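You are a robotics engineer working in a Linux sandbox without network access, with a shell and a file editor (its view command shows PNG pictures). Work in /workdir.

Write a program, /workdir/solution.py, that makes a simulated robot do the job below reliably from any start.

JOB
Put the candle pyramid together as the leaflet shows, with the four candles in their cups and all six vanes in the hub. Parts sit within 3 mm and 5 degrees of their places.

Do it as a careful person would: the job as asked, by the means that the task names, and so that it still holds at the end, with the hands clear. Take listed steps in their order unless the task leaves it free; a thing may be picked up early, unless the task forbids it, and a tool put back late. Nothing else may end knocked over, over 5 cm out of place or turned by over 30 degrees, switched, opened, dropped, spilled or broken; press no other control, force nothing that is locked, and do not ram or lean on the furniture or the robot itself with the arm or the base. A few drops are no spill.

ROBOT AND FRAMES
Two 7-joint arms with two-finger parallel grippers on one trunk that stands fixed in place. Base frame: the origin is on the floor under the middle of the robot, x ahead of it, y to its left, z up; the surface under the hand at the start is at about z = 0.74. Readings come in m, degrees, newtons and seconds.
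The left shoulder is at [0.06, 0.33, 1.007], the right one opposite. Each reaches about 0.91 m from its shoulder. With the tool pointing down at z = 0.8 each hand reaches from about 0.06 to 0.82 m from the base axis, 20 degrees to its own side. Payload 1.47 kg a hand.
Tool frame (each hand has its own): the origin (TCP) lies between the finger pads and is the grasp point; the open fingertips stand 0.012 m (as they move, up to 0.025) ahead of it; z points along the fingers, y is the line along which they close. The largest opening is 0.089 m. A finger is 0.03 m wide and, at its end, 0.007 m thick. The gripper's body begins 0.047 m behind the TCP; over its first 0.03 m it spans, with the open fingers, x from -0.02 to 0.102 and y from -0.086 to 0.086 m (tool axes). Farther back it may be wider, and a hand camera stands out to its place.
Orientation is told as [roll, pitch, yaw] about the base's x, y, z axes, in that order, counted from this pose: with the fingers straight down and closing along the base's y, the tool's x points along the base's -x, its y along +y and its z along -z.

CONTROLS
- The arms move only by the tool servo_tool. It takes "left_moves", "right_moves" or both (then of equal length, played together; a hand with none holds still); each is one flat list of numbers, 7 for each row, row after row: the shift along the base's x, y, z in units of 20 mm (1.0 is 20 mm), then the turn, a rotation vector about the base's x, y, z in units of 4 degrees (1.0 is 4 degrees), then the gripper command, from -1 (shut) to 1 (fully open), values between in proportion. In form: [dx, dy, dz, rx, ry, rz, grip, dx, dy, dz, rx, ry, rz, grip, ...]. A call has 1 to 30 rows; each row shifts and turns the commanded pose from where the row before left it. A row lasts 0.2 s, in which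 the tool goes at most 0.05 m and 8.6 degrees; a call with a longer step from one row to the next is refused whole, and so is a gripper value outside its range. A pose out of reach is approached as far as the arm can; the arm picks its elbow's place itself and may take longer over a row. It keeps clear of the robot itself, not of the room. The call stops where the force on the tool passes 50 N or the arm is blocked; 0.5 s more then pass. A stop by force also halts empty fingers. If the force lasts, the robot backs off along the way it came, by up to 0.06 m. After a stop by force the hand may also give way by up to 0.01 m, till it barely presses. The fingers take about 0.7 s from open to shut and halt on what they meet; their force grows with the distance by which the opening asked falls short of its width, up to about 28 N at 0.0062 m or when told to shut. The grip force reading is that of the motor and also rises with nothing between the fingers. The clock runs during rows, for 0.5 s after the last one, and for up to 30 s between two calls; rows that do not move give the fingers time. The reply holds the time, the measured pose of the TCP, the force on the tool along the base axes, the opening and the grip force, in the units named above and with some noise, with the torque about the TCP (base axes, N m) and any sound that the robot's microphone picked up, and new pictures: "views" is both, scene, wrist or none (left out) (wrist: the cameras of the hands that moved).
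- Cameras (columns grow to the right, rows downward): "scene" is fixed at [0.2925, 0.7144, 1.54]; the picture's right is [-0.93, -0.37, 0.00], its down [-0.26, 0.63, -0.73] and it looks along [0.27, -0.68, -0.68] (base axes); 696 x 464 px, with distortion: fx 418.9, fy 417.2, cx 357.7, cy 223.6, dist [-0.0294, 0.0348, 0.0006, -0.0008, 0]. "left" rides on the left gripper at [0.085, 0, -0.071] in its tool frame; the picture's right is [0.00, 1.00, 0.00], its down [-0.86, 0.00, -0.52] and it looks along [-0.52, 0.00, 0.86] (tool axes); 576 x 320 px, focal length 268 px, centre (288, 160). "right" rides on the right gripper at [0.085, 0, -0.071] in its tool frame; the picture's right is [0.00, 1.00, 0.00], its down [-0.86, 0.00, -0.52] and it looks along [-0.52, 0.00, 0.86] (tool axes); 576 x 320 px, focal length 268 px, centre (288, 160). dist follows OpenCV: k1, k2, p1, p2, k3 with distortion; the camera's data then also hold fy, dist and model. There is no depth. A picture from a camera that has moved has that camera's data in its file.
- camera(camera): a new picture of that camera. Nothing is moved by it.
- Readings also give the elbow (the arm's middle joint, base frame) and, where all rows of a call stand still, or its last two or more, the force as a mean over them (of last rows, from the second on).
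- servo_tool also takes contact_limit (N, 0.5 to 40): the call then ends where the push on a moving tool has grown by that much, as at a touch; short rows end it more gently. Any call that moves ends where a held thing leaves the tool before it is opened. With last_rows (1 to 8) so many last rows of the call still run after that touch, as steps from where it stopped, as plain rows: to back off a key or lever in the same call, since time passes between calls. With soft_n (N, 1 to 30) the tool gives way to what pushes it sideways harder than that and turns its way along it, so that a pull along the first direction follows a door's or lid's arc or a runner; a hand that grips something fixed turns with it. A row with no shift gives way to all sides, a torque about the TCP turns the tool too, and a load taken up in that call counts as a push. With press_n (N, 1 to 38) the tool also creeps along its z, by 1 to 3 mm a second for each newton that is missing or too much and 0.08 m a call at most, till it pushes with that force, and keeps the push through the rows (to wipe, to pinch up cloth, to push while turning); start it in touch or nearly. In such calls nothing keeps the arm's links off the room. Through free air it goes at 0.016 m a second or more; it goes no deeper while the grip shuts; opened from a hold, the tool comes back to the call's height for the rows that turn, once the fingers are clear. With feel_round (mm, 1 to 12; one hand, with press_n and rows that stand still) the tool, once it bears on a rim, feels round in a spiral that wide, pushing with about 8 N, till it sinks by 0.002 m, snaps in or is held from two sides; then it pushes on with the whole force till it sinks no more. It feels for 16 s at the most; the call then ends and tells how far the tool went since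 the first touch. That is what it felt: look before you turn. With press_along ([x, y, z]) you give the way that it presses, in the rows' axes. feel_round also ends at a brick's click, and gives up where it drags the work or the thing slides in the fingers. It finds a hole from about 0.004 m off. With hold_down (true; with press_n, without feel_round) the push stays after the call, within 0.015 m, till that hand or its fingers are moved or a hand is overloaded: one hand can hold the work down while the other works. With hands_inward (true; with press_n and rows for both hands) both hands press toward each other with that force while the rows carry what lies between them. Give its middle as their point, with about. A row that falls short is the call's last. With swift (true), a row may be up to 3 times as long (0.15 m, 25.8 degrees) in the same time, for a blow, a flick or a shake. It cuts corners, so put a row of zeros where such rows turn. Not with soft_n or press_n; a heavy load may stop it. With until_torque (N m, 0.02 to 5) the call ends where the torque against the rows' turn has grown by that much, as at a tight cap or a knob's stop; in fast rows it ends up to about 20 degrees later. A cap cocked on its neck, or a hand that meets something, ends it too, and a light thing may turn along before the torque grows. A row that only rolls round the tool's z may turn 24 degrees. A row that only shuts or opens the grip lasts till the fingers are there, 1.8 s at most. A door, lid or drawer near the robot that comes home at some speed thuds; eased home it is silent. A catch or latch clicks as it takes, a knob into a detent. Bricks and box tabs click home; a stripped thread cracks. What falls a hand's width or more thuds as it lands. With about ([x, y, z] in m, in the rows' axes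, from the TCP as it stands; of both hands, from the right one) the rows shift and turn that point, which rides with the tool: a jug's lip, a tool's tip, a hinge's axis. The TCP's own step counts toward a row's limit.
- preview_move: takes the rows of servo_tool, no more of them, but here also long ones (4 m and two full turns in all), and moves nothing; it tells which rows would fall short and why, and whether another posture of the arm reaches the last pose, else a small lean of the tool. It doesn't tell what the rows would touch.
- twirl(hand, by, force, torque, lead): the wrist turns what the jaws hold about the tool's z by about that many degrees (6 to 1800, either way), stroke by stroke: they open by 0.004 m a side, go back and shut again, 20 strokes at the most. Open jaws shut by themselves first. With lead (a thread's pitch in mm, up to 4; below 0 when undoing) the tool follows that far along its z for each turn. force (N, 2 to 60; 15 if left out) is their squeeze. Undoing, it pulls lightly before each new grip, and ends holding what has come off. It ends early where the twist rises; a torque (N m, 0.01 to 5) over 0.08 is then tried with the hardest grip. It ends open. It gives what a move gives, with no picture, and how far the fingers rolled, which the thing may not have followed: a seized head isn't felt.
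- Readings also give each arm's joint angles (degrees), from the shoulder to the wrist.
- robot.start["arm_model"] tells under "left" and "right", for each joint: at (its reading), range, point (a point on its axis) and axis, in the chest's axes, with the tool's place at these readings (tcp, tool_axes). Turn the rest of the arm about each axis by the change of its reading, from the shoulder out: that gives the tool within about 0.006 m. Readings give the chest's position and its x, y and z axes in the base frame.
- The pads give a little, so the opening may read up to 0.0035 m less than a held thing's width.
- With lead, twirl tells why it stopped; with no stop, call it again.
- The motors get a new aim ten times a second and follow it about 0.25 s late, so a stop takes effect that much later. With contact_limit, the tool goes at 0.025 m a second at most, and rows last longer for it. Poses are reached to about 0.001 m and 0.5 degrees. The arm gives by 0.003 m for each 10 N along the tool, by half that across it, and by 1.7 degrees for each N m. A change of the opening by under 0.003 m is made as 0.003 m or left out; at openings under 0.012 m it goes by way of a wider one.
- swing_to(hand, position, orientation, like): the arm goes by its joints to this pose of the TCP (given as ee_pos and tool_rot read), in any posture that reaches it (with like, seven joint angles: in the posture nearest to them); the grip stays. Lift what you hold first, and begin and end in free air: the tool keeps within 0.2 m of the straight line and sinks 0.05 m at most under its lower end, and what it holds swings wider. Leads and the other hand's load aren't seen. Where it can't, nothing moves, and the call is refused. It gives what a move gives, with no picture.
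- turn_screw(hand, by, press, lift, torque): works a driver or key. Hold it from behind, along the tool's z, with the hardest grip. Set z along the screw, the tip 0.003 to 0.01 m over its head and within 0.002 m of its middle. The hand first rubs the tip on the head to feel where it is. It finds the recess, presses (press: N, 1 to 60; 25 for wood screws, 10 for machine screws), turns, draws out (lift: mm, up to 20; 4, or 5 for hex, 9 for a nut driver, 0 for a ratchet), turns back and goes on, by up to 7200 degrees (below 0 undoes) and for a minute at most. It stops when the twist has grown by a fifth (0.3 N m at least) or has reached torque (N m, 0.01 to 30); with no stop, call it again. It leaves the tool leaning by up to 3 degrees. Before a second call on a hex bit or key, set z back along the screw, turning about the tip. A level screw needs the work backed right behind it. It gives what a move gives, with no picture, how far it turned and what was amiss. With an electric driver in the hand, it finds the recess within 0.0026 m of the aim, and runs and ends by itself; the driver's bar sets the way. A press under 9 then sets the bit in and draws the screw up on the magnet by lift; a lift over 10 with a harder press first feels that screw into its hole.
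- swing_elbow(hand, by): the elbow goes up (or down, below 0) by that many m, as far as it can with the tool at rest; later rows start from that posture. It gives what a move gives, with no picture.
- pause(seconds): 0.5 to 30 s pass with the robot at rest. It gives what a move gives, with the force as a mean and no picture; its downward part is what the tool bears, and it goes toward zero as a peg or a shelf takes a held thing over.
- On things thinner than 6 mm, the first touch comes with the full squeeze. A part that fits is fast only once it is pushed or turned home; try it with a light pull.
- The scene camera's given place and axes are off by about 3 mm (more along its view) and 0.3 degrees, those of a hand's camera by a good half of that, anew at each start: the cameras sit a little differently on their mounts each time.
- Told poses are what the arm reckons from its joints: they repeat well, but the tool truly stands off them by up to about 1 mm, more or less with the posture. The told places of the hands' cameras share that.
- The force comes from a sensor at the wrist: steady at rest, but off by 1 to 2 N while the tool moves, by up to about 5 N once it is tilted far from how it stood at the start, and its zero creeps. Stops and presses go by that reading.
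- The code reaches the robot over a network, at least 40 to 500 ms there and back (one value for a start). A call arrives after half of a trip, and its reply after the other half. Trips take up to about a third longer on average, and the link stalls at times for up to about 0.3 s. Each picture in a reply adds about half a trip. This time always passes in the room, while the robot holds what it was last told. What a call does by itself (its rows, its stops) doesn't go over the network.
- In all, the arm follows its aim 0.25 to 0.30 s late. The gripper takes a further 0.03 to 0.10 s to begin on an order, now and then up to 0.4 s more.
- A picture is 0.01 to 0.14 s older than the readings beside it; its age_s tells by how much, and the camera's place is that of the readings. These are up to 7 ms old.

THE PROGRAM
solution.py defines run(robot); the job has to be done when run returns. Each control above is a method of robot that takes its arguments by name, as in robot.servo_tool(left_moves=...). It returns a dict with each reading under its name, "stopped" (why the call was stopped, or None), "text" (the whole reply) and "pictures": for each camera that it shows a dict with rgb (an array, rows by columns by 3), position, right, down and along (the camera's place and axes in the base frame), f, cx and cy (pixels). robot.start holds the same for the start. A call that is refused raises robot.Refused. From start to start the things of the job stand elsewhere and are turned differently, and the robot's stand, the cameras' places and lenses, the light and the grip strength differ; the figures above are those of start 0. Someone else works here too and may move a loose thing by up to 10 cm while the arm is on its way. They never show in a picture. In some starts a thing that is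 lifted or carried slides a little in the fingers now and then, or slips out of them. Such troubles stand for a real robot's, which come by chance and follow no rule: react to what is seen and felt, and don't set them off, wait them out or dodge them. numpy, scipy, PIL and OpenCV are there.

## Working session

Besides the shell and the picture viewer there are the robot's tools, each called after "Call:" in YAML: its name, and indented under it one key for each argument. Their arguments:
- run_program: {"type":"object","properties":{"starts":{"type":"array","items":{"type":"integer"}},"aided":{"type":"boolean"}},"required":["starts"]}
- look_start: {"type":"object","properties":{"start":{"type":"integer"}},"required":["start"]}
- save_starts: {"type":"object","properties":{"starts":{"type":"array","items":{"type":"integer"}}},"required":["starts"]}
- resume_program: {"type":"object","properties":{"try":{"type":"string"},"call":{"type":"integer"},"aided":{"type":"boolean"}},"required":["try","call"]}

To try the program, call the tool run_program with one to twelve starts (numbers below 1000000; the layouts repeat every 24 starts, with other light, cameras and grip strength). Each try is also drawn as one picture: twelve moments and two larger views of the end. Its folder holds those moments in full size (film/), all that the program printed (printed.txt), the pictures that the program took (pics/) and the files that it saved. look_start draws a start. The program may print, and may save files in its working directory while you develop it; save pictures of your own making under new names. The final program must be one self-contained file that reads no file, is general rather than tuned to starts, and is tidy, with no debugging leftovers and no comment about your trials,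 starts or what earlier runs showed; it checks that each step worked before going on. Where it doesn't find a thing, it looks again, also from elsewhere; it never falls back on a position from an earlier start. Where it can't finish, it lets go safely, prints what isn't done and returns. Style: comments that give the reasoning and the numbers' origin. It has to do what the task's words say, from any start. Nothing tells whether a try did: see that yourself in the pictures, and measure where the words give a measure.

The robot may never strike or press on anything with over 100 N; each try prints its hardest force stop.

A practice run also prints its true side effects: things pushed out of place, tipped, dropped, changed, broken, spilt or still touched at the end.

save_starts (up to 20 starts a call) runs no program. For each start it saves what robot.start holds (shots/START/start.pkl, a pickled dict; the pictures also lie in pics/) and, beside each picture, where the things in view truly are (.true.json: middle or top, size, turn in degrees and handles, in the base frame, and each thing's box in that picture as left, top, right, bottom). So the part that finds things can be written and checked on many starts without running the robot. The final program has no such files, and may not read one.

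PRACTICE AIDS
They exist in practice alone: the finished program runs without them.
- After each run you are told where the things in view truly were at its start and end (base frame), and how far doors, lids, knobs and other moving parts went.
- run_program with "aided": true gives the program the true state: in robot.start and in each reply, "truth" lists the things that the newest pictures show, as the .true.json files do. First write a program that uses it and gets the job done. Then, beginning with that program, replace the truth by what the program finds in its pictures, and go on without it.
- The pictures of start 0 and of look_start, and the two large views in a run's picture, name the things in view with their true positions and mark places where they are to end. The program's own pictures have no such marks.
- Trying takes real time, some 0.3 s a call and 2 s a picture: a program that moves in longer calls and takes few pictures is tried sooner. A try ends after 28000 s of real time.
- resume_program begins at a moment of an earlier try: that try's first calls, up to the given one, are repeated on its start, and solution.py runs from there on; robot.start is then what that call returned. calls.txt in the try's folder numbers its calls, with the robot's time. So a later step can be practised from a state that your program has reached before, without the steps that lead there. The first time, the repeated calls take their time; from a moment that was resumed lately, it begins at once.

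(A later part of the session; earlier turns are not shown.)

```bash
cd /workdir && ls && wc -l src/*.py dev/*.py build.py && cat src/a_geometry.py src/b_parts.py
```

```text
build.py
dev
pics
runs
shots
solution.py
src
start0
tmp
   239 src/a_geometry.py
   205 src/b_parts.py
   204 src/c_vision.py
   247 src/d_search.py
   394 src/e_motion.py
   346 src/f_plan.py
   256 src/g_look.py
   394 src/h_work.py
    20 dev/collect.py
    37 dev/elbow.py
    42 dev/hooks.py
    27 build.py
  2411 total
import contextlib
import functools
import itertools
from dataclasses import dataclass, replace
from typing import Callable, Sequence

import cv2
import numpy as np
from scipy import ndimage
from scipy.spatial import ConvexHull, KDTree
from scipy.spatial.distance import cdist
from scipy.spatial.transform import Rotation, Slerp

MM = 0.001
UP = np.array([0.0, 0.0, 1.0])
TABLE = 0.74  # height of the work mat, from the task


# ---------------------------------------------------------------------------
# Poses are 4 x 4 matrices in metres; angles are in degrees unless said otherwise.
# ---------------------------------------------------------------------------

def frame(position=(0, 0, 0), axes=None):
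    pose = np.eye(4)
    pose[:3, 3] = position
    if axes is not None:
        pose[:3, :3] = axes
    return pose


def shift(x=0.0, y=0.0, z=0.0):
    return frame((x, y, z))


def turn(axis, degrees):
    i, j = {"x": (1, 2), "y": (2, 0), "z": (0, 1)}[axis]
    pose = np.eye(4)
    pose[i, i] = pose[j, j] = np.cos(np.radians(degrees))
    pose[j, i] = np.sin(np.radians(degrees))
    pose[i, j] = -pose[j, i]
    return pose


def inverse(pose):
    return np.linalg.inv(pose)  # a mere transpose would let rounding errors grow with each correction


def carry(pose, points):
    """Points given in the frame `pose`, expressed in its parent frame."""
    return np.asarray(points) @ pose[:3, :3].T + pose[:3, 3]


def nudge(step):
    """The small motion for a six-vector: a shift and a rotation vector in radians."""
    return frame(step[:3], cv2.Rodrigues(np.array(step[3:], float))[0])


def as_step(pose):
    return np.r_[pose[:3, 3], Rotation.from_matrix(pose[:3, :3]).as_rotvec()]


def unit(vectors):
    return vectors / np.maximum(np.linalg.norm(vectors, axis=-1, keepdims=True), 1e-12)


def angle_between(a, b):
    return np.degrees(np.arccos(np.clip(np.sum(unit(a) * unit(b), axis=-1), -1, 1)))


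def heading(pose):
    return np.degrees(np.arctan2(pose[1, 0], pose[0, 0]))


def tilt(pose):
    return angle_between(pose[:3, 2], UP)


def gap(a, b):
    return np.linalg.norm(a[:3, 3] - b[:3, 3])


def aligning(a, b):
    """The shortest turn that takes direction a to direction b."""
    axis = unit(np.cross(a, b))
    return frame(axes=Rotation.from_rotvec(axis * np.radians(angle_between(a, b))).as_matrix())


def spread(shifts, turns):
    """Standard deviations of a pose in its own axes, from millimetres and degrees."""
    return np.r_[np.broadcast_to(shifts, 3) * MM, np.radians(np.broadcast_to(turns, 3))] + 1e-7


# ---------------------------------------------------------------------------
# Shapes: convex solids for sight lines and clearances, edges for fitting to pictures.
# ---------------------------------------------------------------------------

BEVELS = unit(np.array([d for d in itertools.product((-1, 0, 1), repeat=3) if any(d)], float))


class Solid:
    """A convex body. The largest height over its planes is close to the distance from it."""

    def __init__(self, corners, colour):
        self.colour = colour
        hull = ConvexHull(corners)
        self.corners = corners[hull.vertices]
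        self.facets, self.facet_normals = corners[hull.simplices], hull.equations[:, :3]
        # Bevel planes keep that height near the true distance beside edges and corners.
        normals = np.vstack([hull.equations[:, :3], BEVELS])
        self.normals = normals[np.unique(normals.round(3) + 0.0, axis=0, return_index=True)[1]]
        self.offsets = (self.corners @ self.normals.T).max(axis=0)
        self.low, self.high = corners.min(axis=0), corners.max(axis=0)

    def distance(self, points):
        return (points @ self.normals.T - self.offsets).max(axis=1)

    def blocks(self, points, eye):
        """Which sight lines from the points to the eye pass through the body."""
        inside_by = 0.12 * MM  # an edge on the surface must not be hidden by its own body
        start = points @ self.normals.T - self.offsets + inside_by
        slope = (eye @ self.normals.T - self.offsets + inside_by) - start
        crossing = -start / np.where(np.abs(slope) < 1e-12, 1e-12, slope)
        enters = np.where(slope < -1e-12, crossing, 0.0).max(axis=1)
        leaves = np.where(slope < -1e-12, 1.0, crossing).min(axis=1)
        return enters < leaves


class Shape:
    """A rigid thing, built up from measures in millimetres."""

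    def __init__(self, colour=None, pitch=2.0, plain=False):
        self.colour = colour  # of the solids that are added next
        self.pitch = pitch  # spacing of the sample points along the edges
        self.plain = colour if plain else None  # a plain thing shows no edges but where its colour ends
        self.solids = []
        self.points, self.tangents = np.zeros((0, 3)), np.zeros((0, 3))
        self.walls = np.zeros((0, 5))  # samples of turned surfaces: x, y, z, radius, slope

    def paint(self, colour):
        self.colour = colour
        return self

    def solid(self, corners):
        self.solids.append(Solid(np.array(corners, float) * MM, self.colour))
        return self

    def line(self, corners, closed=False):
        corners = np.array(corners, float)
        for a, b in zip(corners, np.roll(corners, -1, axis=0)[:None if closed else -1]):
            count = max(1, round(np.linalg.norm(b - a) / self.pitch - 0.26))
            along = (np.arange(count)[:, None] + 1) / (count + 1)
            self.points = np.vstack([self.points, (a + along * (b - a)) * MM])
            self.tangents = np.vstack([self.tangents, np.tile(unit(b - a), (count, 1))])
        return self

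    def ring(self, radius, z, at=(0, 0)):
        count = int(np.clip(2 * np.pi * radius / self.pitch, 16, 90))
        c, s = (wave(np.arange(count) * 2 * np.pi / count) for wave in (np.cos, np.sin))
        points = np.c_[at[0] + radius * c, at[1] + radius * s, np.full(count, z)]
        self.points = np.vstack([self.points, points * MM])
        self.tangents = np.vstack([self.tangents, np.c_[-s, c, np.zeros(count)]])
        return self

    def box(self, xs, ys, zs, edges=True):
        self.solid(list(itertools.product(xs, ys, zs)))
        if edges:
            plan = [(xs[0], ys[0]), (xs[1], ys[0]), (xs[1], ys[1]), (xs[0], ys[1])]
            for z in zs:
                self.line([(x, y, z) for x, y in plan], closed=True)
            for x, y in plan:
                self.line([(x, y, z) for z in zs])
        return self

    def turned(self, profile, at=(0, 0), edges=True):
        """A convex body of revolution; the profile lists (radius, z) from the bottom up."""
        angles = np.radians(np.arange(0, 360, 15 if max(profile)[0] > 20 else 30))
        self.solid([(at[0] + r * np.cos(a), at[1] + r * np.sin(a), z)
                    for r, z in profile for a in angles])
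        for (r0, z0), (r1, z1) in zip(profile, profile[1:] if edges else []):
            count = max(1, round((z1 - z0) / self.pitch - 0.26))
            along = (np.arange(count) + 1) / (count + 1)
            wall = np.c_[np.tile(at, (count, 1)), z0 + along * (z1 - z0), r0 + along * (r1 - r0)]
            self.walls = np.vstack([self.walls, np.c_[wall * MM, np.full(count, (r1 - r0) / (z1 - z0))]])
        return self

    def corners(self):
        return np.vstack([solid.corners for solid in self.solids])

    def middle(self):
        return (self.corners.min(axis=0) + self.corners.max(axis=0)) / 2

    def surface(self):
        """Points strewn over the solids' faces, and the outward normal at each."""
        facets = np.vstack([solid.facets for solid in self.solids])
        areas = np.linalg.norm(np.cross(facets[:, 1] - facets[:, 0], facets[:, 2] - facets[:, 0]), axis=1)
        random = np.random.default_rng(0)
        chosen = random.choice(len(facets), 3000, p=areas ** 0.7 / np.sum(areas ** 0.7))
        points = np.einsum("nk,nkd->nd", random.dirichlet([1, 1, 1], len(chosen)), facets[chosen])
        return points, np.vstack([solid.facet_normals for solid in self.solids])[chosen]

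    def contour(self, eye):
        """Edge points and their directions, with the outlines of turned surfaces as seen from the eye."""
        x, y, z, radius, slope = self.walls.T
        cosine = (radius + slope * (eye[2] - z)) / np.maximum(np.hypot(eye[0] - x, eye[1] - y), 1e-9)
        has_outline = np.abs(cosine) < 1
        points, tangents = [self.points], [self.tangents]
        for side in (-1, 1):
            angle = np.arctan2(eye[1] - y, eye[0] - x) + side * np.arccos(np.clip(cosine, -1, 1))
            c, s = np.cos(angle), np.sin(angle)
            points.append(np.c_[x + radius * c, y + radius * s, z][has_outline])
            tangents.append(unit(np.c_[slope * c, slope * s, np.ones(len(c))])[has_outline])
        return np.vstack(points), np.vstack(tangents)

    def hides(self, points, eye):
        hidden = np.zeros(len(points), bool)
        sight = unit(points - eye)
        for solid in self.solids:
            middle = (solid.low + solid.high) / 2 - eye
            off_line = middle @ middle - (sight @ middle) ** 2
            near = ~hidden & (off_line < np.sum((solid.high - solid.low) ** 2) / 4)
            if near.any():
                hidden[near] = solid.blocks(points[near], eye)
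        return hidden

    def distance(self, points, within):
        """Distance of each point from the shape, exact only up to `within` (one value per point)."""
        result = np.full(len(points), np.inf)
        corners = self.corners
        beyond = np.maximum(corners.min(axis=0) - points, points - corners.max(axis=0)).max(axis=1)
        close = np.flatnonzero(beyond < within)
        points, within = points[close], within[close]
        for solid in self.solids if len(close) else []:
            near = np.maximum(solid.low - points, points - solid.high).max(axis=1) < within
            if near.any():
                result[close[near]] = np.minimum(result[close[near]], solid.distance(points[near]))
        return result


# ---------------------------------------------------------------------------
# The kit. All measures (mm) were taken from close-up pictures of the parts.
# Each part's frame has z up along its axis and its origin at its foot.
# ---------------------------------------------------------------------------

SOCKETS = [(-78, 0), (78, 0)]
CUPS = [(-51.1, -65.35), (-51.1, 65.35), (51.1, -65.35), (51.1, 65.35)]
BASE_TOP, SOCKET_TOP, CUP_TOP, BEARING_TOP = 24, 41.3, 38, 47
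SHAFT_LENGTH, DISC_BOTTOM, DISC_TOP, COLLAR_TOP = 217, 26, 32, 54
PILLAR_LENGTH, PILLAR_TENON = 159, 16
HUB_TOP, HUB_BORE, SLOT_RADIUS = 21.7, 38, 31.2
VANE_TENON = 15
BLADE = shift(z=12 * MM) @ turn("x", 28.3)  # the blade's plane in the vane's frame
HOLDER_TOP, LEAFLET_DEPTH = 20, 192


def base_shape():
    shape = Shape("dark").turned([(105, 0), (105, 17), (101, BASE_TOP)], edges=False)
    shape.ring(101, BASE_TOP).ring(105, 17)
    for at in SOCKETS:
        shape.turned([(12.75, BASE_TOP), (12.75, SOCKET_TOP)], at)
        shape.ring(12.75, SOCKET_TOP, at).ring(5.2, SOCKET_TOP, at).ring(12.75, BASE_TOP, at)
    shape.paint("light").turned([(7.8, BASE_TOP), (7.8, BEARING_TOP)]).ring(7.8, BEARING_TOP).ring(4.5, BEARING_TOP)
    for at in CUPS:
        shape.turned([(9.3, BASE_TOP), (9.3, CUP_TOP)], at)
        shape.ring(9.3, CUP_TOP, at).ring(8.2, CUP_TOP, at).ring(15.65, 24.8, at)
    return shape


def turntable_shape():
    shape = Shape("white").turned([(52, DISC_BOTTOM), (52, DISC_TOP)]).ring(52, DISC_BOTTOM).ring(52, DISC_TOP)
    shape.paint(None).turned([(1.5, 0), (3, 2), (3, DISC_BOTTOM)])
    shape.turned([(9, DISC_TOP), (9, COLLAR_TOP)]).ring(9, DISC_TOP).ring(9, COLLAR_TOP)
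    shape.turned([(3, COLLAR_TOP), (3, SHAFT_LENGTH - 2), (1.5, SHAFT_LENGTH)])
    return shape.ring(1.5, SHAFT_LENGTH)


def tree_shape():
    shape = Shape("fir", 1.5).ring(3.7, 75)
    for profile in ([(24, 0), (24, 9.5), (16.5, 19.8)], [(20, 19.8), (20, 29), (13.5, 38.7)],
                    [(16, 38.7), (16, 47), (11, 56.6)], [(12, 56.6), (12, 65.5), (6.3, 75)]):
        shape.turned(profile).ring(*profile[0])
    return shape


def pillar_shape():
    shape = Shape("light", 1.5).turned([(7, 41), (7.8, 62), (7.8, 97), (7, 118)])
    for end in (lambda z: z, lambda z: PILLAR_LENGTH - z):
        for profile in ([(2.8, 0), (4.9, 4), (4.9, PILLAR_TENON)], [(9, PILLAR_TENON), (9, 31), (7, 34)],
                        [(7, 34), (9, 37.5), (7, 41)]):
            shape.turned(sorted(((r, end(z)) for r, z in profile), key=lambda point: point[1]))
        shape.ring(2.8, end(0)).ring(9, end(PILLAR_TENON)).ring(4.9, end(PILLAR_TENON)).ring(9, end(37.5))
    return shape


def bar_shape():
    shape = Shape("dark").box((-94, 94), (-11.8, 11.8), (0, 14))
    for z in (0, 14):
        shape.ring(3.3, z).ring(5.3, z, SOCKETS[0]).ring(5.3, z, SOCKETS[1])
    return shape


def candle_shape():
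    shape = Shape("red", 1.2, plain=True).turned([(5, 0), (7, 2), (7, 63), (2, 70)]).ring(5, 0).ring(7, 2).ring(7, 63)
    return shape.paint(None).turned([(0.6, 70), (0.6, 75)], edges=False)


def hub_shape():
    shape = Shape("red", 1.5).turned([(46, 0), (46, HUB_TOP)]).ring(46, 0).ring(46, HUB_TOP)
    shape.paint("light").turned([(8, HUB_TOP), (9.8, 33), (9.8, 42), (5.2, 50)]).ring(8, HUB_TOP).ring(5.2, 50)
    slot = [(SLOT_RADIUS + x, y, HUB_TOP) for x, y in ((-6.1, -4.1), (6.1, -4.1), (6.1, 4.1), (-6.1, 4.1))]
    for angle in range(0, 360, 60):
        shape.line(carry(turn("z", angle), slot), closed=True)
    return shape


def vane_shape():
    """The origin is where the tenon leaves the block; x runs out along the blade."""
    half = [(20.2, 9.2), (94.2, 23.3), (100, 19.7), (104, 4.3)]
    outline = half + [(x, -y) for x, y in reversed(half)]
    faces = [carry(BLADE, np.array([(x, y, z) for x, y in outline]) * MM) / MM for z in (-1, 1)]
    shape = Shape("light", 1.5).solid(np.vstack(faces)).line(faces[0], closed=True).line(faces[1], closed=True)
    shape.box((-7.9, 8.9), (-6, 6), (0, 18)).box((8.9, 30.3), (-2.6, 2.6), (10, 16))
    shape.box((-6, 6), (-4, 4), (2 - VANE_TENON, 0))
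    return shape.paint(None).box((-4.5, 4.5), (-2.5, 2.5), (-VANE_TENON, 2 - VANE_TENON), edges=False)


def holder_shape(length, width, height=HOLDER_TOP):
    """One of the wooden blocks that the parts come in."""
    return Shape("light", 3).box((-length / 2, length / 2), (-width / 2, width / 2), (0, height))


def leaflet_shape():
    """An A3 sheet that leans back on its stand; the origin is the middle of its lower edge."""
    face = carry(turn("y", 29), [(0, -212, 0), (0, 212, 0), (0, 212, 308), (0, -212, 308)])
    return Shape().solid(np.vstack([face, face[:2] + (LEAFLET_DEPTH, 0, 0)]))


SHAPES = {"base": base_shape(), "turntable": turntable_shape(), "tree": tree_shape(),
          "pillar": pillar_shape(), "bar": bar_shape(), "candle": candle_shape(), "hub": hub_shape(),
          "vane": vane_shape(), "leaflet": leaflet_shape(),
          "rack": holder_shape(48, 320).box((24, 40), (-160, 160), (0, 10)),
          "rest": holder_shape(110, 110, 28), "pillar block": holder_shape(100, 70),
          "candle block": holder_shape(86, 86),
          # The space that the finished pyramid will take up.
          "pyramid": Shape().box((-94, 94), (-75, 75), (0, 182), False).turned([(138, 220), (138, 275)], edges=False)}


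@dataclass(eq=False)
class Part:
    kind: str
    pose: np.ndarray
    seat: "Seat" = None  # where in the pyramid it has been put

    @property
    def shape(self):
        return SHAPES[self.kind]

    @property
    def middle(self):
        return carry(self.pose, self.shape.middle)


def over_mat(part):
    """The height of a part's lowest point."""
    return carry(part.pose, part.shape.corners)[:, 2].min() - TABLE


@dataclass(eq=False)
class Seat:
    """A place for a part: its pose there in the carrier's frame, and how far it slides in."""
    carrier: Part
    local: np.ndarray
    depth: float

    @property
    def pose(self):
        return self.carrier.pose @ self.local


# ---------------------------------------------------------------------------
# The gripper, as measured in pictures from the other hand (tool axes, mm).
# ---------------------------------------------------------------------------

FULL_OPENING = 0.0888
HAND_BODY = Shape().box((-27, 27), (-52, 52), (-130, -47), False).box((62, 112), (-24, 24), (-106, -58), False)
HAND_BODY.turned([(42, -290), (42, -130)], edges=False)
CAMERA = shift(0.085, 0, -0.071) @ turn("y", -31) @ turn("z", 90)  # from the task


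def fingertip(opening):
    """How far the tips stand ahead of the TCP: the fingers swing on links 60 mm long."""
    return 0.025 - 0.06 + np.sqrt(0.06 ** 2 - ((opening - 0.014) / 2) ** 2)


@functools.lru_cache(maxsize=None)
def finger_shadow(opening):
    """What the fingers and their links hide from the hand's own camera."""
    shape, half, tip = Shape(), opening / MM / 2 + 0.3, fingertip(opening) / MM
    for side in (-1, 1):
        shape.box((-16, 16.5), (side * half, side * (half + 8)), (tip - 47, tip + 1), False)
        shape.box((-9, 9), (side * half, side * (half + 14.5)), (tip - 47, tip - 10), False)
        shape.box((-18, 19), (side * (half + 3), side * (half + 45)), (tip - 90, tip - 33), False)
    return shape


def finger_outline(opening):
    """The edges of the wide-open fingers that stand against the background."""
    shape, half, tip = Shape(pitch=1.0), opening / MM / 2, fingertip(opening) / MM
    for side in (-1, 1):
        shape.line([(15, side * (half + 7.57), tip - z) for z in (3, 13)])
        shape.line([(14, side * (half + y), tip - 0.4) for y in (3, 6.5)])
        shape.line([(x, side * (half + 0.42), tip - 0.7) for x in (-11, 11)])
        shape.line([(-15.4, side * (half + 0.42), tip - z) for z in (4, 26)])
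    return shape


@functools.lru_cache(maxsize=None)
def hand_spheres(opening):
    """Spheres that fill the hand: rows of x, y, z, radius and the room to be kept round them."""
    half, tip = opening / MM / 2, fingertip(opening) / MM
    rows = []

    def add(xs, ys, zs, radius, room):
        rows.extend((x, y, z, radius, room) for x, y, z in itertools.product(xs, ys, zs))

    def both(y):
        return -y, y

    add((-11.5, -4, 4, 11.5), both(half + 3.5), [tip - z for z in (3.5, 11, 20, 31, 42)], 3.5, 1)
    add((-4, 4), both(half + 9), (tip - 17, tip - 27), 4.5, 1)
    add((-7, 7), both(half + 12), [tip - 42], 10, 3)
    add([0], both(half + 27), [tip - 58], 11, 4)
    add([0], both(half + 38), [tip - 73], 11, 4)
    add((-11, 11), (-38, -13, 13, 38), [-59], 12, 4)
    add([0], (-24, 0, 24), (-76, -100), 27, 4)
    add([0], (-15, 15), [-128], 35, 5)
    add([0], [0], (-160, -195, -230), 40, 8)
    add([-45], (-8, 8), (-93, -111), 15, 6)  # the box on its back
    add([88], [0], [-82], 24, 6)  # the camera and its strut
    add([62], [0], [-105], 10, 6)
    add([45], [0], [-118], 10, 6)
    return np.array(rows) * MM
```

```bash
cd /workdir && cat src/e_motion.py
```

```text
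# ---------------------------------------------------------------------------
# The arms: what they can reach, what they would touch, and moving them.
# ---------------------------------------------------------------------------

# Link measures, read from robot.start["arm_model"].
UPPER_ARM, FOREARM, FOREARM_BEND = 0.2977, 0.3512, np.radians(12.75)
WRIST_OFFSET, WRIST_TO_TCP = 0.076, 0.2468
# Near its end stop (175) the last joint makes the arm throw its elbow about.
ROLL_LIMIT = 155
MOST_ROWS = 30  # in one call
TOOL_DOWN = turn("x", 180)  # fingers down, camera towards +x
READING_ZERO = np.diag([-1.0, 1.0, -1.0])  # the tool's axes where its angles read zero


class Trouble(Exception):
    """A step didn't work out; the caller tries it another way or gives up."""


@dataclass
class Posture:
    strain: np.ndarray  # 0 for an easy posture, over 1 where it can't be reached
    roll: np.ndarray  # angle of the last joint
    elbow: np.ndarray
    wrist: np.ndarray


class Arm:
    def __init__(self, name, start):
        self.name = name
        self.side = 1 if name == "left" else -1
        chest = frame(start["chest position"], np.array(start["chest axes"]).T)
        self.shoulder = carry(chest, start["arm_model"][name]["point"][0])
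        self.mount = np.eye(4)  # from the camera's told pose to its true one
        self.grip_command = 1.0
        self.held = None  # the part in the fingers ...
        self.hold = None  # ... its pose in the tool's frame ...
        self.grip = None  # ... and the grip that it was taken with
        self.read(start)
        # It waits beside the mat, where the other arm never needs to go.
        self.rest = frame(self.shoulder + (0.25, 0.2 * self.side, 0.09)) @ turn("z", 40 * self.side) @ TOOL_DOWN

    def read(self, reply):
        angles = reply[f"{self.name}_tool_rot"]
        self.tool = frame(reply[f"{self.name}_ee_pos"],
                          Rotation.from_euler("xyz", angles, degrees=True).as_matrix() @ READING_ZERO)
        self.opening = reply[f"{self.name}_gripper_width"]
        self.force = np.array(reply[f"{self.name}_wrist_force"])
        self.joints = reply[f"{self.name}_joint angles"]
        self.elbow = np.array(reply[f"{self.name}_elbow"])
        if self.held:
            self.held.pose = self.tool @ self.hold

    @property
    def grip_now(self):
        """The grip as it has turned out."""
        return replace(self.grip, tool=inverse(self.hold))

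    @property
    def outline(self):
        """What of the hand may stand in the other camera's way."""
        return [(finger_shadow(round(self.opening, 3)), self.tool), (HAND_BODY, self.tool)]

    def posture(self, tools):
        """The elbow-up posture for each of an array of tool poses."""
        def across(v, axis):
            return unit(v - np.sum(v * axis, axis=-1, keepdims=True) * axis)

        tool_x, tool_z = tools[:, :3, 0], tools[:, :3, 2]
        flange = tools[:, :3, 3] - WRIST_TO_TCP * tool_z
        offset = across(flange - self.shoulder, tool_z)
        # The wrist's sideways offset lies in the plane of forearm and tool, so iterate.
        for _ in range(12):
            wrist = flange - WRIST_OFFSET * offset
            span = np.linalg.norm(wrist - self.shoulder, axis=1, keepdims=True)
            line = (wrist - self.shoulder) / span
            along = np.clip((UPPER_ARM ** 2 - FOREARM ** 2 + span ** 2) / (2 * span), -UPPER_ARM, UPPER_ARM)
            above = across(UP, line)
            elbow = self.shoulder + along * line + np.sqrt(UPPER_ARM ** 2 - along ** 2) * above
            link = unit(wrist - elbow)
            axis = np.cos(FOREARM_BEND) * link + np.sin(FOREARM_BEND) * np.cross(np.cross(above, line), link)
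            previous, offset = offset, unit(offset + across(axis, tool_z))
        roll = np.degrees(np.arctan2(np.sum(np.cross(offset, tool_x) * tool_z, axis=1),
                                     np.sum(offset * tool_x, axis=1)))
        bend = angle_between(axis, tool_z)
        out = np.hypot(*(wrist - self.shoulder)[:, :2].T)
        strain = np.max([(span[:, 0] - 0.56) / (UPPER_ARM + FOREARM - 0.006 - 0.56),  # stretched out
                         (0.22 - out) / 0.08,  # folded over the shoulder
                         (np.abs(roll) - 110) / (ROLL_LIMIT - 110),
                         (35 - bend) / 20, (bend - 120) / 30,  # the wrist straight or doubled up
                         (offset[:, 2] * -1 - 0.5) / 0.3,  # the wrist flipped over
                         angle_between(previous, offset) / 1.0,
                         np.zeros(len(tools))], axis=0)
        return Posture(strain, roll, elbow, wrist)

    def spheres(self, tools, opening, posture):
        """Centres of the spheres that fill hand and arm for each pose, their radii and room."""
        hand = hand_spheres(round(opening, 3))
        centres = np.einsum("nij,kj->nki", tools[:, :3, :3], hand[:, :3]) + tools[:, None, :3, 3]
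        flange = tools[:, :3, 3] - WRIST_TO_TCP * tools[:, :3, 2]
        links = [flange] + [posture.wrist + share * (posture.elbow - posture.wrist) for share in np.linspace(0, 1, 6)]
        links += [(posture.elbow + self.shoulder) / 2]
        radii = [0.048, 0.07] + [0.06] * 6
        return (np.concatenate([centres, np.stack(links, axis=1)], axis=1),
                np.r_[hand[:, 3], radii], np.r_[hand[:, 4], [0.015] * len(links)])


@functools.lru_cache(maxsize=None)
def part_spheres(kind):
    """Small spheres over a part's surface, for checking where it is carried."""
    shape = SHAPES[kind]
    points = np.vstack([shape.corners, shape.surface[0]])
    return points[np.unique(np.round(points / 0.014), axis=0, return_index=True)[1]]


def glide(start, end, extra_turns=0, step=0.012, degrees=3.0):
    """Poses on the straight way from start to end. The turn is split into one about the
    vertical and a tip, so that what is upright at both ends stays upright."""
    x, y, z, w = Rotation.from_matrix(end[:3, :3] @ start[:3, :3].T).as_quat(canonical=True)
    about_vertical = np.degrees(2 * np.arctan2(z, w))
    tip = as_step(turn("z", -about_vertical) @ frame(axes=end[:3, :3] @ start[:3, :3].T))[3:]
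    about_vertical += 360 * extra_turns
    count = int(max(gap(start, end) / step, np.hypot(about_vertical, np.degrees(np.linalg.norm(tip))) / degrees)) + 1
    shares = np.arange(1, count + 1)[:, None] / count
    poses = np.tile(np.eye(4), (count, 1, 1))
    poses[:, :3, 3] = start[:3, 3] + shares * (end[:3, 3] - start[:3, 3])
    turns = Rotation.from_rotvec(shares * UP * about_vertical, degrees=True) * Rotation.from_rotvec(shares * tip)
    poses[:, :3, :3] = turns.as_matrix() @ start[:3, :3]
    return poses


def paced(poses, speed):
    """One pose for each row of a move along these poses, at up to `speed` (m a row), easing in and out."""
    poses = np.array(poses)
    turns = Rotation.from_matrix(poses[:, :3, :3])
    steps = np.maximum(np.linalg.norm(np.diff(poses[:, :3, 3], axis=0), axis=1) / speed,
                       np.degrees((turns[1:] * turns[:-1].inv()).magnitude()) / 7)  # a row may turn 8.6 degrees
    progress = np.r_[0, np.cumsum(steps + 1e-6)]
    count = int(np.ceil(progress[-1])) + 2
    pace = np.minimum(np.minimum(np.arange(count) + 1, count - np.arange(count) - 0.5) / 2.2, 1)
    marks = np.minimum(np.cumsum(pace) / pace.sum(), 1) * progress[-1]
    return [frame([np.interp(mark, progress, poses[:, k, 3]) for k in range(3)], axes)
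            for mark, axes in zip(marks, Slerp(progress, turns)(marks).as_matrix())] + [poses[-1]]


class Rig:
    """The robot, and the things it knows of."""

    def __init__(self, robot):
        self.robot = robot
        self.arms = [Arm(name, robot.start) for name in ("right", "left")]
        self.parts = []
        self.mat = None  # its near right and far left corners
        self.room_made = False
        self.failures = []  # the arm and tool pose of each try at a part or a seat that came to nothing

    def other(self, arm):
        return self.arms[1 - self.arms.index(arm)]

    def all_of(self, *kinds):
        return [part for part in self.parts if part.kind in kinds]

    def one(self, kind):
        return self.all_of(kind)[0]

    def blockers(self, *apart_from):
        return [(part.shape, part.pose) for part in self.parts if part not in apart_from]

    def times_failed(self, arm, tools):
        """For each of an array of tool poses, how often one much like it has come to nothing."""
        return sum((np.linalg.norm(tools[..., :3, 3] - pose[:3, 3], axis=-1) < 0.015)
                   & (np.sum(tools[..., :3, :3] * pose[:3, :3], axis=-2).min(axis=-1) > np.cos(np.radians(20)))
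                   for failed, pose in self.failures if failed is arm)

    # --- What a pose would cost -------------------------------------------

    def room(self, arm, tools, opening, ignore=(), load=None, other_tool=None, posture=None):
        """The least spare room (m) of hand and arm at each pose; below zero is too close.

        `load` is a carried part with its pose in the tool. The other arm is taken
        where it stands, or at `other_tool` (a pose and an opening).
        """
        centres, radii, keep = arm.spheres(tools, opening, posture or arm.posture(tools))
        # Only the fingers go lower than the wooden holders, which are under 30 mm high.
        floor = TABLE + np.where(radii > 0.011, 0.028, 0.0)
        if load:
            points = carry(load[1], part_spheres(load[0].kind))
            carried = np.einsum("nij,kj->nki", tools[:, :3, :3], points) + tools[:, None, :3, 3]
            centres = np.concatenate([centres, carried], axis=1)
            radii, keep = np.r_[radii, np.full(len(points), 0.004)], np.r_[keep, np.full(len(points), 0.002)]
            floor = np.r_[floor, np.full(len(points), TABLE)]
            ignore = (*ignore, load[0])
        need = radii + keep
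        spare = np.minimum((centres[..., 2] - floor - need).min(axis=1), 0.03)
        flat, within = centres.reshape(-1, 3), np.tile(need + 0.03, len(tools))
        for part in self.parts:
            if part not in ignore:
                distance = part.shape.distance(carry(inverse(part.pose), flat), within)
                spare = np.minimum(spare, (distance.reshape(len(tools), -1) - need).min(axis=1))
        other = self.other(arm)
        other_pose, other_opening = other_tool or (other.tool, other.opening)
        theirs, their_radii, their_keep = other.spheres(other_pose[None], other_opening, other.posture(other_pose[None]))
        apart = cdist(flat, theirs[0]) - (their_radii + their_keep)
        return np.minimum(spare, (apart.min(axis=1).reshape(len(tools), -1) - need).min(axis=1))

    def cost(self, arm, tools, opening, **surroundings):
        """A price for each pose: infinite where it is out of reach or too close to something."""
        posture = arm.posture(tools)
        price = np.full(len(tools), np.inf)
        fit = posture.strain < 1
        if fit.any():
            spare = self.room(arm, tools[fit], opening, **surroundings)
            price[fit] = np.where(spare > 0, 2 * posture.strain[fit] ** 2 + 2 * np.exp(-np.abs(spare) / 0.005), np.inf)
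        return price

    def routes(self, arm, start, goal, opening, **surroundings):
        """Lists of poses that lead from start to goal through free air, the shortest first."""
        ends = np.array([start, goal])
        posture = arm.posture(ends)
        # Near its ends a way may be as tight or as stretched as they are themselves.
        strain_allowed = max(1.0, posture.strain.max() + 0.03)
        end_room = np.minimum(self.room(arm, ends, opening, **surroundings), 0.012) - 0.002

        def passable(poses):
            along = arm.posture(poses)
            if along.strain.max() > strain_allowed or np.abs(np.diff(along.roll)).max(initial=0) > 40:
                return False
            from_ends = np.linalg.norm(poses[:, None, :3, 3] - ends[:, :3, 3], axis=2)
            wanted = np.minimum((end_room + 0.15 * np.maximum(from_ends - 0.02, 0)).min(axis=1), 0.02)
            return bool(np.all(self.room(arm, poses, opening, posture=along, **surroundings) >= wanted))

        def exits(pose):
            """Poses that are reached from this one by a short straight move, up or back to the shoulder."""
            inward = unit((arm.shoulder - pose[:3, 3]) * (1, 1, 0))
            found = [(0.0, pose, [])]
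            for back, rise, pull in itertools.product((0, 0.06), (0, 0.05, 0.11, 0.18, 0.26, 0.34), (0, 0.09, 0.2)):
                backed = pose @ shift(z=-back)
                end = frame(UP * rise + inward * pull) @ backed
                # A stretched arm can't rise much before it draws in.
                for first_rise in (rise / 2, rise / 20) if back + rise + pull and end[2, 3] < 1.32 else []:
                    stops = [pose, backed, frame(UP * first_rise) @ backed, end]
                    way = np.concatenate([glide(a, b) for a, b in zip(stops, stops[1:])])
                    if passable(way):
                        found.append((back + rise + pull, end, [pose, *way]))
                        break
            return found

        def crossing(a, b):
            for extra_turns in (0, 1, -1):
                way = glide(a, b, extra_turns)
                if passable(np.concatenate([[a], way])):
                    return list(way)
            return None

        direct = crossing(start, goal)
        if direct:
            yield direct
        outs = [sorted(exits(pose), key=lambda found: found[0]) for pose in ends]
        pairs = sorted(itertools.product(*outs), key=lambda pair: pair[0][0] + pair[1][0] + gap(pair[0][1], pair[1][1]))
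        for (_, a, out), (_, b, back_in) in pairs[1:40] + pairs[40::5]:
            way = crossing(a, b)
            if way:
                yield out + way + back_in[::-1]
                break
        # Failing that, go by an easy pose in front of the shoulder.
        for x, y, z in ((0.38, 0, 0.15), (0.36, -0.15, 0.22), (0.32, 0.15, 0.2)):
            via = frame(arm.shoulder + (x, y * arm.side, z)) @ TOOL_DOWN
            halves = []
            for pose, found in zip(ends, outs):
                ways = ((out, crossing(a, via)) for _, a, out in found)
                halves.append(next(([pose] + out + way for out, way in ways if way), None))
            if all(halves):
                yield halves[0] + halves[1][::-1]

    # --- Commands -----------------------------------------------------------

    def note(self, reply):
        """Take in a reply's readings. A part that has slipped out has to be found again."""
        for arm in self.arms:
            arm.read(reply)
        for arm in self.arms:
            # The thinnest thing held, a vane's blade, keeps the fingers 2 mm apart.
            if arm.held and arm.opening < MM:
                part, arm.held = arm.held, None
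                self.parts.remove(part)
                raise Trouble(f"the {part.kind} has slipped out of the {arm.name} hand")
        return reply

    def rows(self, arm, poses):
        """The moves that lead through these poses, as an argument for the robot."""
        rows = []
        for previous, pose in zip([arm.tool, *poses], poses):
            turned = Rotation.from_matrix(pose[:3, :3] @ previous[:3, :3].T).as_rotvec(degrees=True)
            rows += [*(pose[:3, 3] - previous[:3, 3]) / 0.02, *turned / 4, arm.grip_command]
        return {f"{arm.name}_moves": np.round(rows, 5).tolist()}

    def send(self, arm, poses, slack=0.006, **options):
        """Run through these poses, one row each. Returns why the robot stopped, if it did."""
        for first in range(0, len(poses), MOST_ROWS):
            batch = poses[first:first + MOST_ROWS]
            reply = self.robot.servo_tool(**self.rows(arm, batch), **options)
            sent(self, arm, batch, reply)  #D
            if self.note(reply)["stopped"] or gap(arm.tool, batch[-1]) > slack:
                return reply["stopped"] or "it fell short"
        return None

    def move(self, arm, poses, slack=0.006):
        stopped = self.send(arm, poses, slack)
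        if stopped:
            raise Trouble(f"the {arm.name} arm didn't get where it was sent ({stopped})")

    def straight(self, arm, goal, speed=0.012, slack=0.006):
        self.move(arm, paced([arm.tool, *glide(arm.tool, goal)], speed), slack)

    def feel(self, arm, offsets, limit=4.0):
        """Creep through these offsets from where the tool is, one row each, and tell whether a touch
        stopped it. The stop comes a row late and each millimetre adds 3 N, so rows are kept short."""
        return bool(self.send(arm, [frame(offset) @ arm.tool for offset in offsets], contact_limit=limit))

    def in_reach(self, arm, way):
        """Ask the robot, which knows its joints' ends and its own body."""
        poses = way[::-((len(way) - 1) // MOST_ROWS + 1)][::-1]
        text = self.robot.preview_move(**self.rows(arm, poses))["text"]
        if "fall short" in text: dbg("      preview:", len(way), text[:300])  #D
        return "fall short" not in text

    def lift_elbow(self, arm):
        """The elbow tends to sag sideways on a long move, where it wasn't planned for."""
        if arm.elbow[2] < arm.posture(arm.tool[None]).elbow[0, 2] - 0.015:
            reply = self.robot.swing_elbow(hand=arm.name, by=0.2)
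            sent(self, arm, [arm.tool], reply)  #D
            self.note(reply)

    def try_travel(self, arm, goal, opening=None, then=None):
        """Go to the goal if there is a free way, and the arm can go on from there to the
        pose `then`. An empty hand takes up this opening on the way.

        An arm that can't follow its rows strays from the free way, so the very rows of each call are
        previewed. A long way takes several calls; where the rest of it fails, another is looked for.
        """
        load = (arm.held, arm.hold) if arm.held else None
        onward, ahead = [] if then is None else list(glide(goal, then, step=0.03)), []
        for _ in range(8):
            ways = itertools.chain([ahead] * bool(ahead), self.routes(arm, arm.tool, goal, opening or arm.opening, load=load))
            choices = (paced([arm.tool, *way], 0.028 if load else 0.04) for way in ways)
            rows = next((rows for rows in choices if self.in_reach(arm, rows + onward)
                         and (len(rows + onward) <= MOST_ROWS or self.in_reach(arm, rows[:MOST_ROWS]))), None)
            if rows is None:
                break
            if opening:
                arm.grip_command = 2 * opening / FULL_OPENING - 1
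            self.move(arm, rows[:MOST_ROWS])
            self.lift_elbow(arm)
            ahead = rows[MOST_ROWS:]
            if not ahead:
                return True
        dbg("      no route", arm.name, goal[:3, 3].round(3))  #D
        self.failures += [(arm, pose) for pose in onward[-1:]]
        return False

    def park(self, arm):
        """Take the arm to its resting place; the other goes first if it stands in the way."""
        def gets_there(arm):
            return gap(arm.tool, arm.rest) < 0.02 or self.try_travel(arm, arm.rest)

        if not (gets_there(arm) or gets_there(self.other(arm)) and gets_there(arm)):
            raise Trouble(f"no free way back for the {arm.name} arm")

    def set_opening(self, arm, opening):
        arm.grip_command = float(np.clip(2 * opening / FULL_OPENING - 1, -1, 1))
        self.send(arm, [arm.tool] * 3)

    def load_on(self, arm):
        """The downward force on the tool, as a mean."""
        self.note(self.robot.pause(seconds=0.8))
        return -arm.force[2]

    def unwind(self):
        """The arms may start with the last joint near its stop: swing each to an easy posture."""
        for arm in self.arms:
            # A swing may sink by 0.05 m, and the leaflet reaches to 0.27 m over the mat.
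            self.straight(arm, shift(z=max(0, TABLE + 0.38 - arm.tool[2, 3])) @ arm.tool, 0.03)
        for arm in sorted(self.arms, key=lambda arm: -arm.side * arm.tool[1, 3]):
            goal = shift(z=0.04) @ arm.rest
            angles = Rotation.from_matrix(goal[:3, :3] @ READING_ZERO).as_euler("xyz", degrees=True)
            self.note(self.robot.swing_to(hand=arm.name, position=goal[:3, 3].tolist(), orientation=angles.tolist(),
                                          like=[-40, -35, 0, 125, 0, 90, 0]))

    def snap(self, arm):
        reply = self.robot.camera(camera=arm.name)
        view = View(reply["pictures"][arm.name], arm.mount, arm.tool, arm.opening, self.other(arm).outline)
        seen(view, reply)  #D
        return view
```

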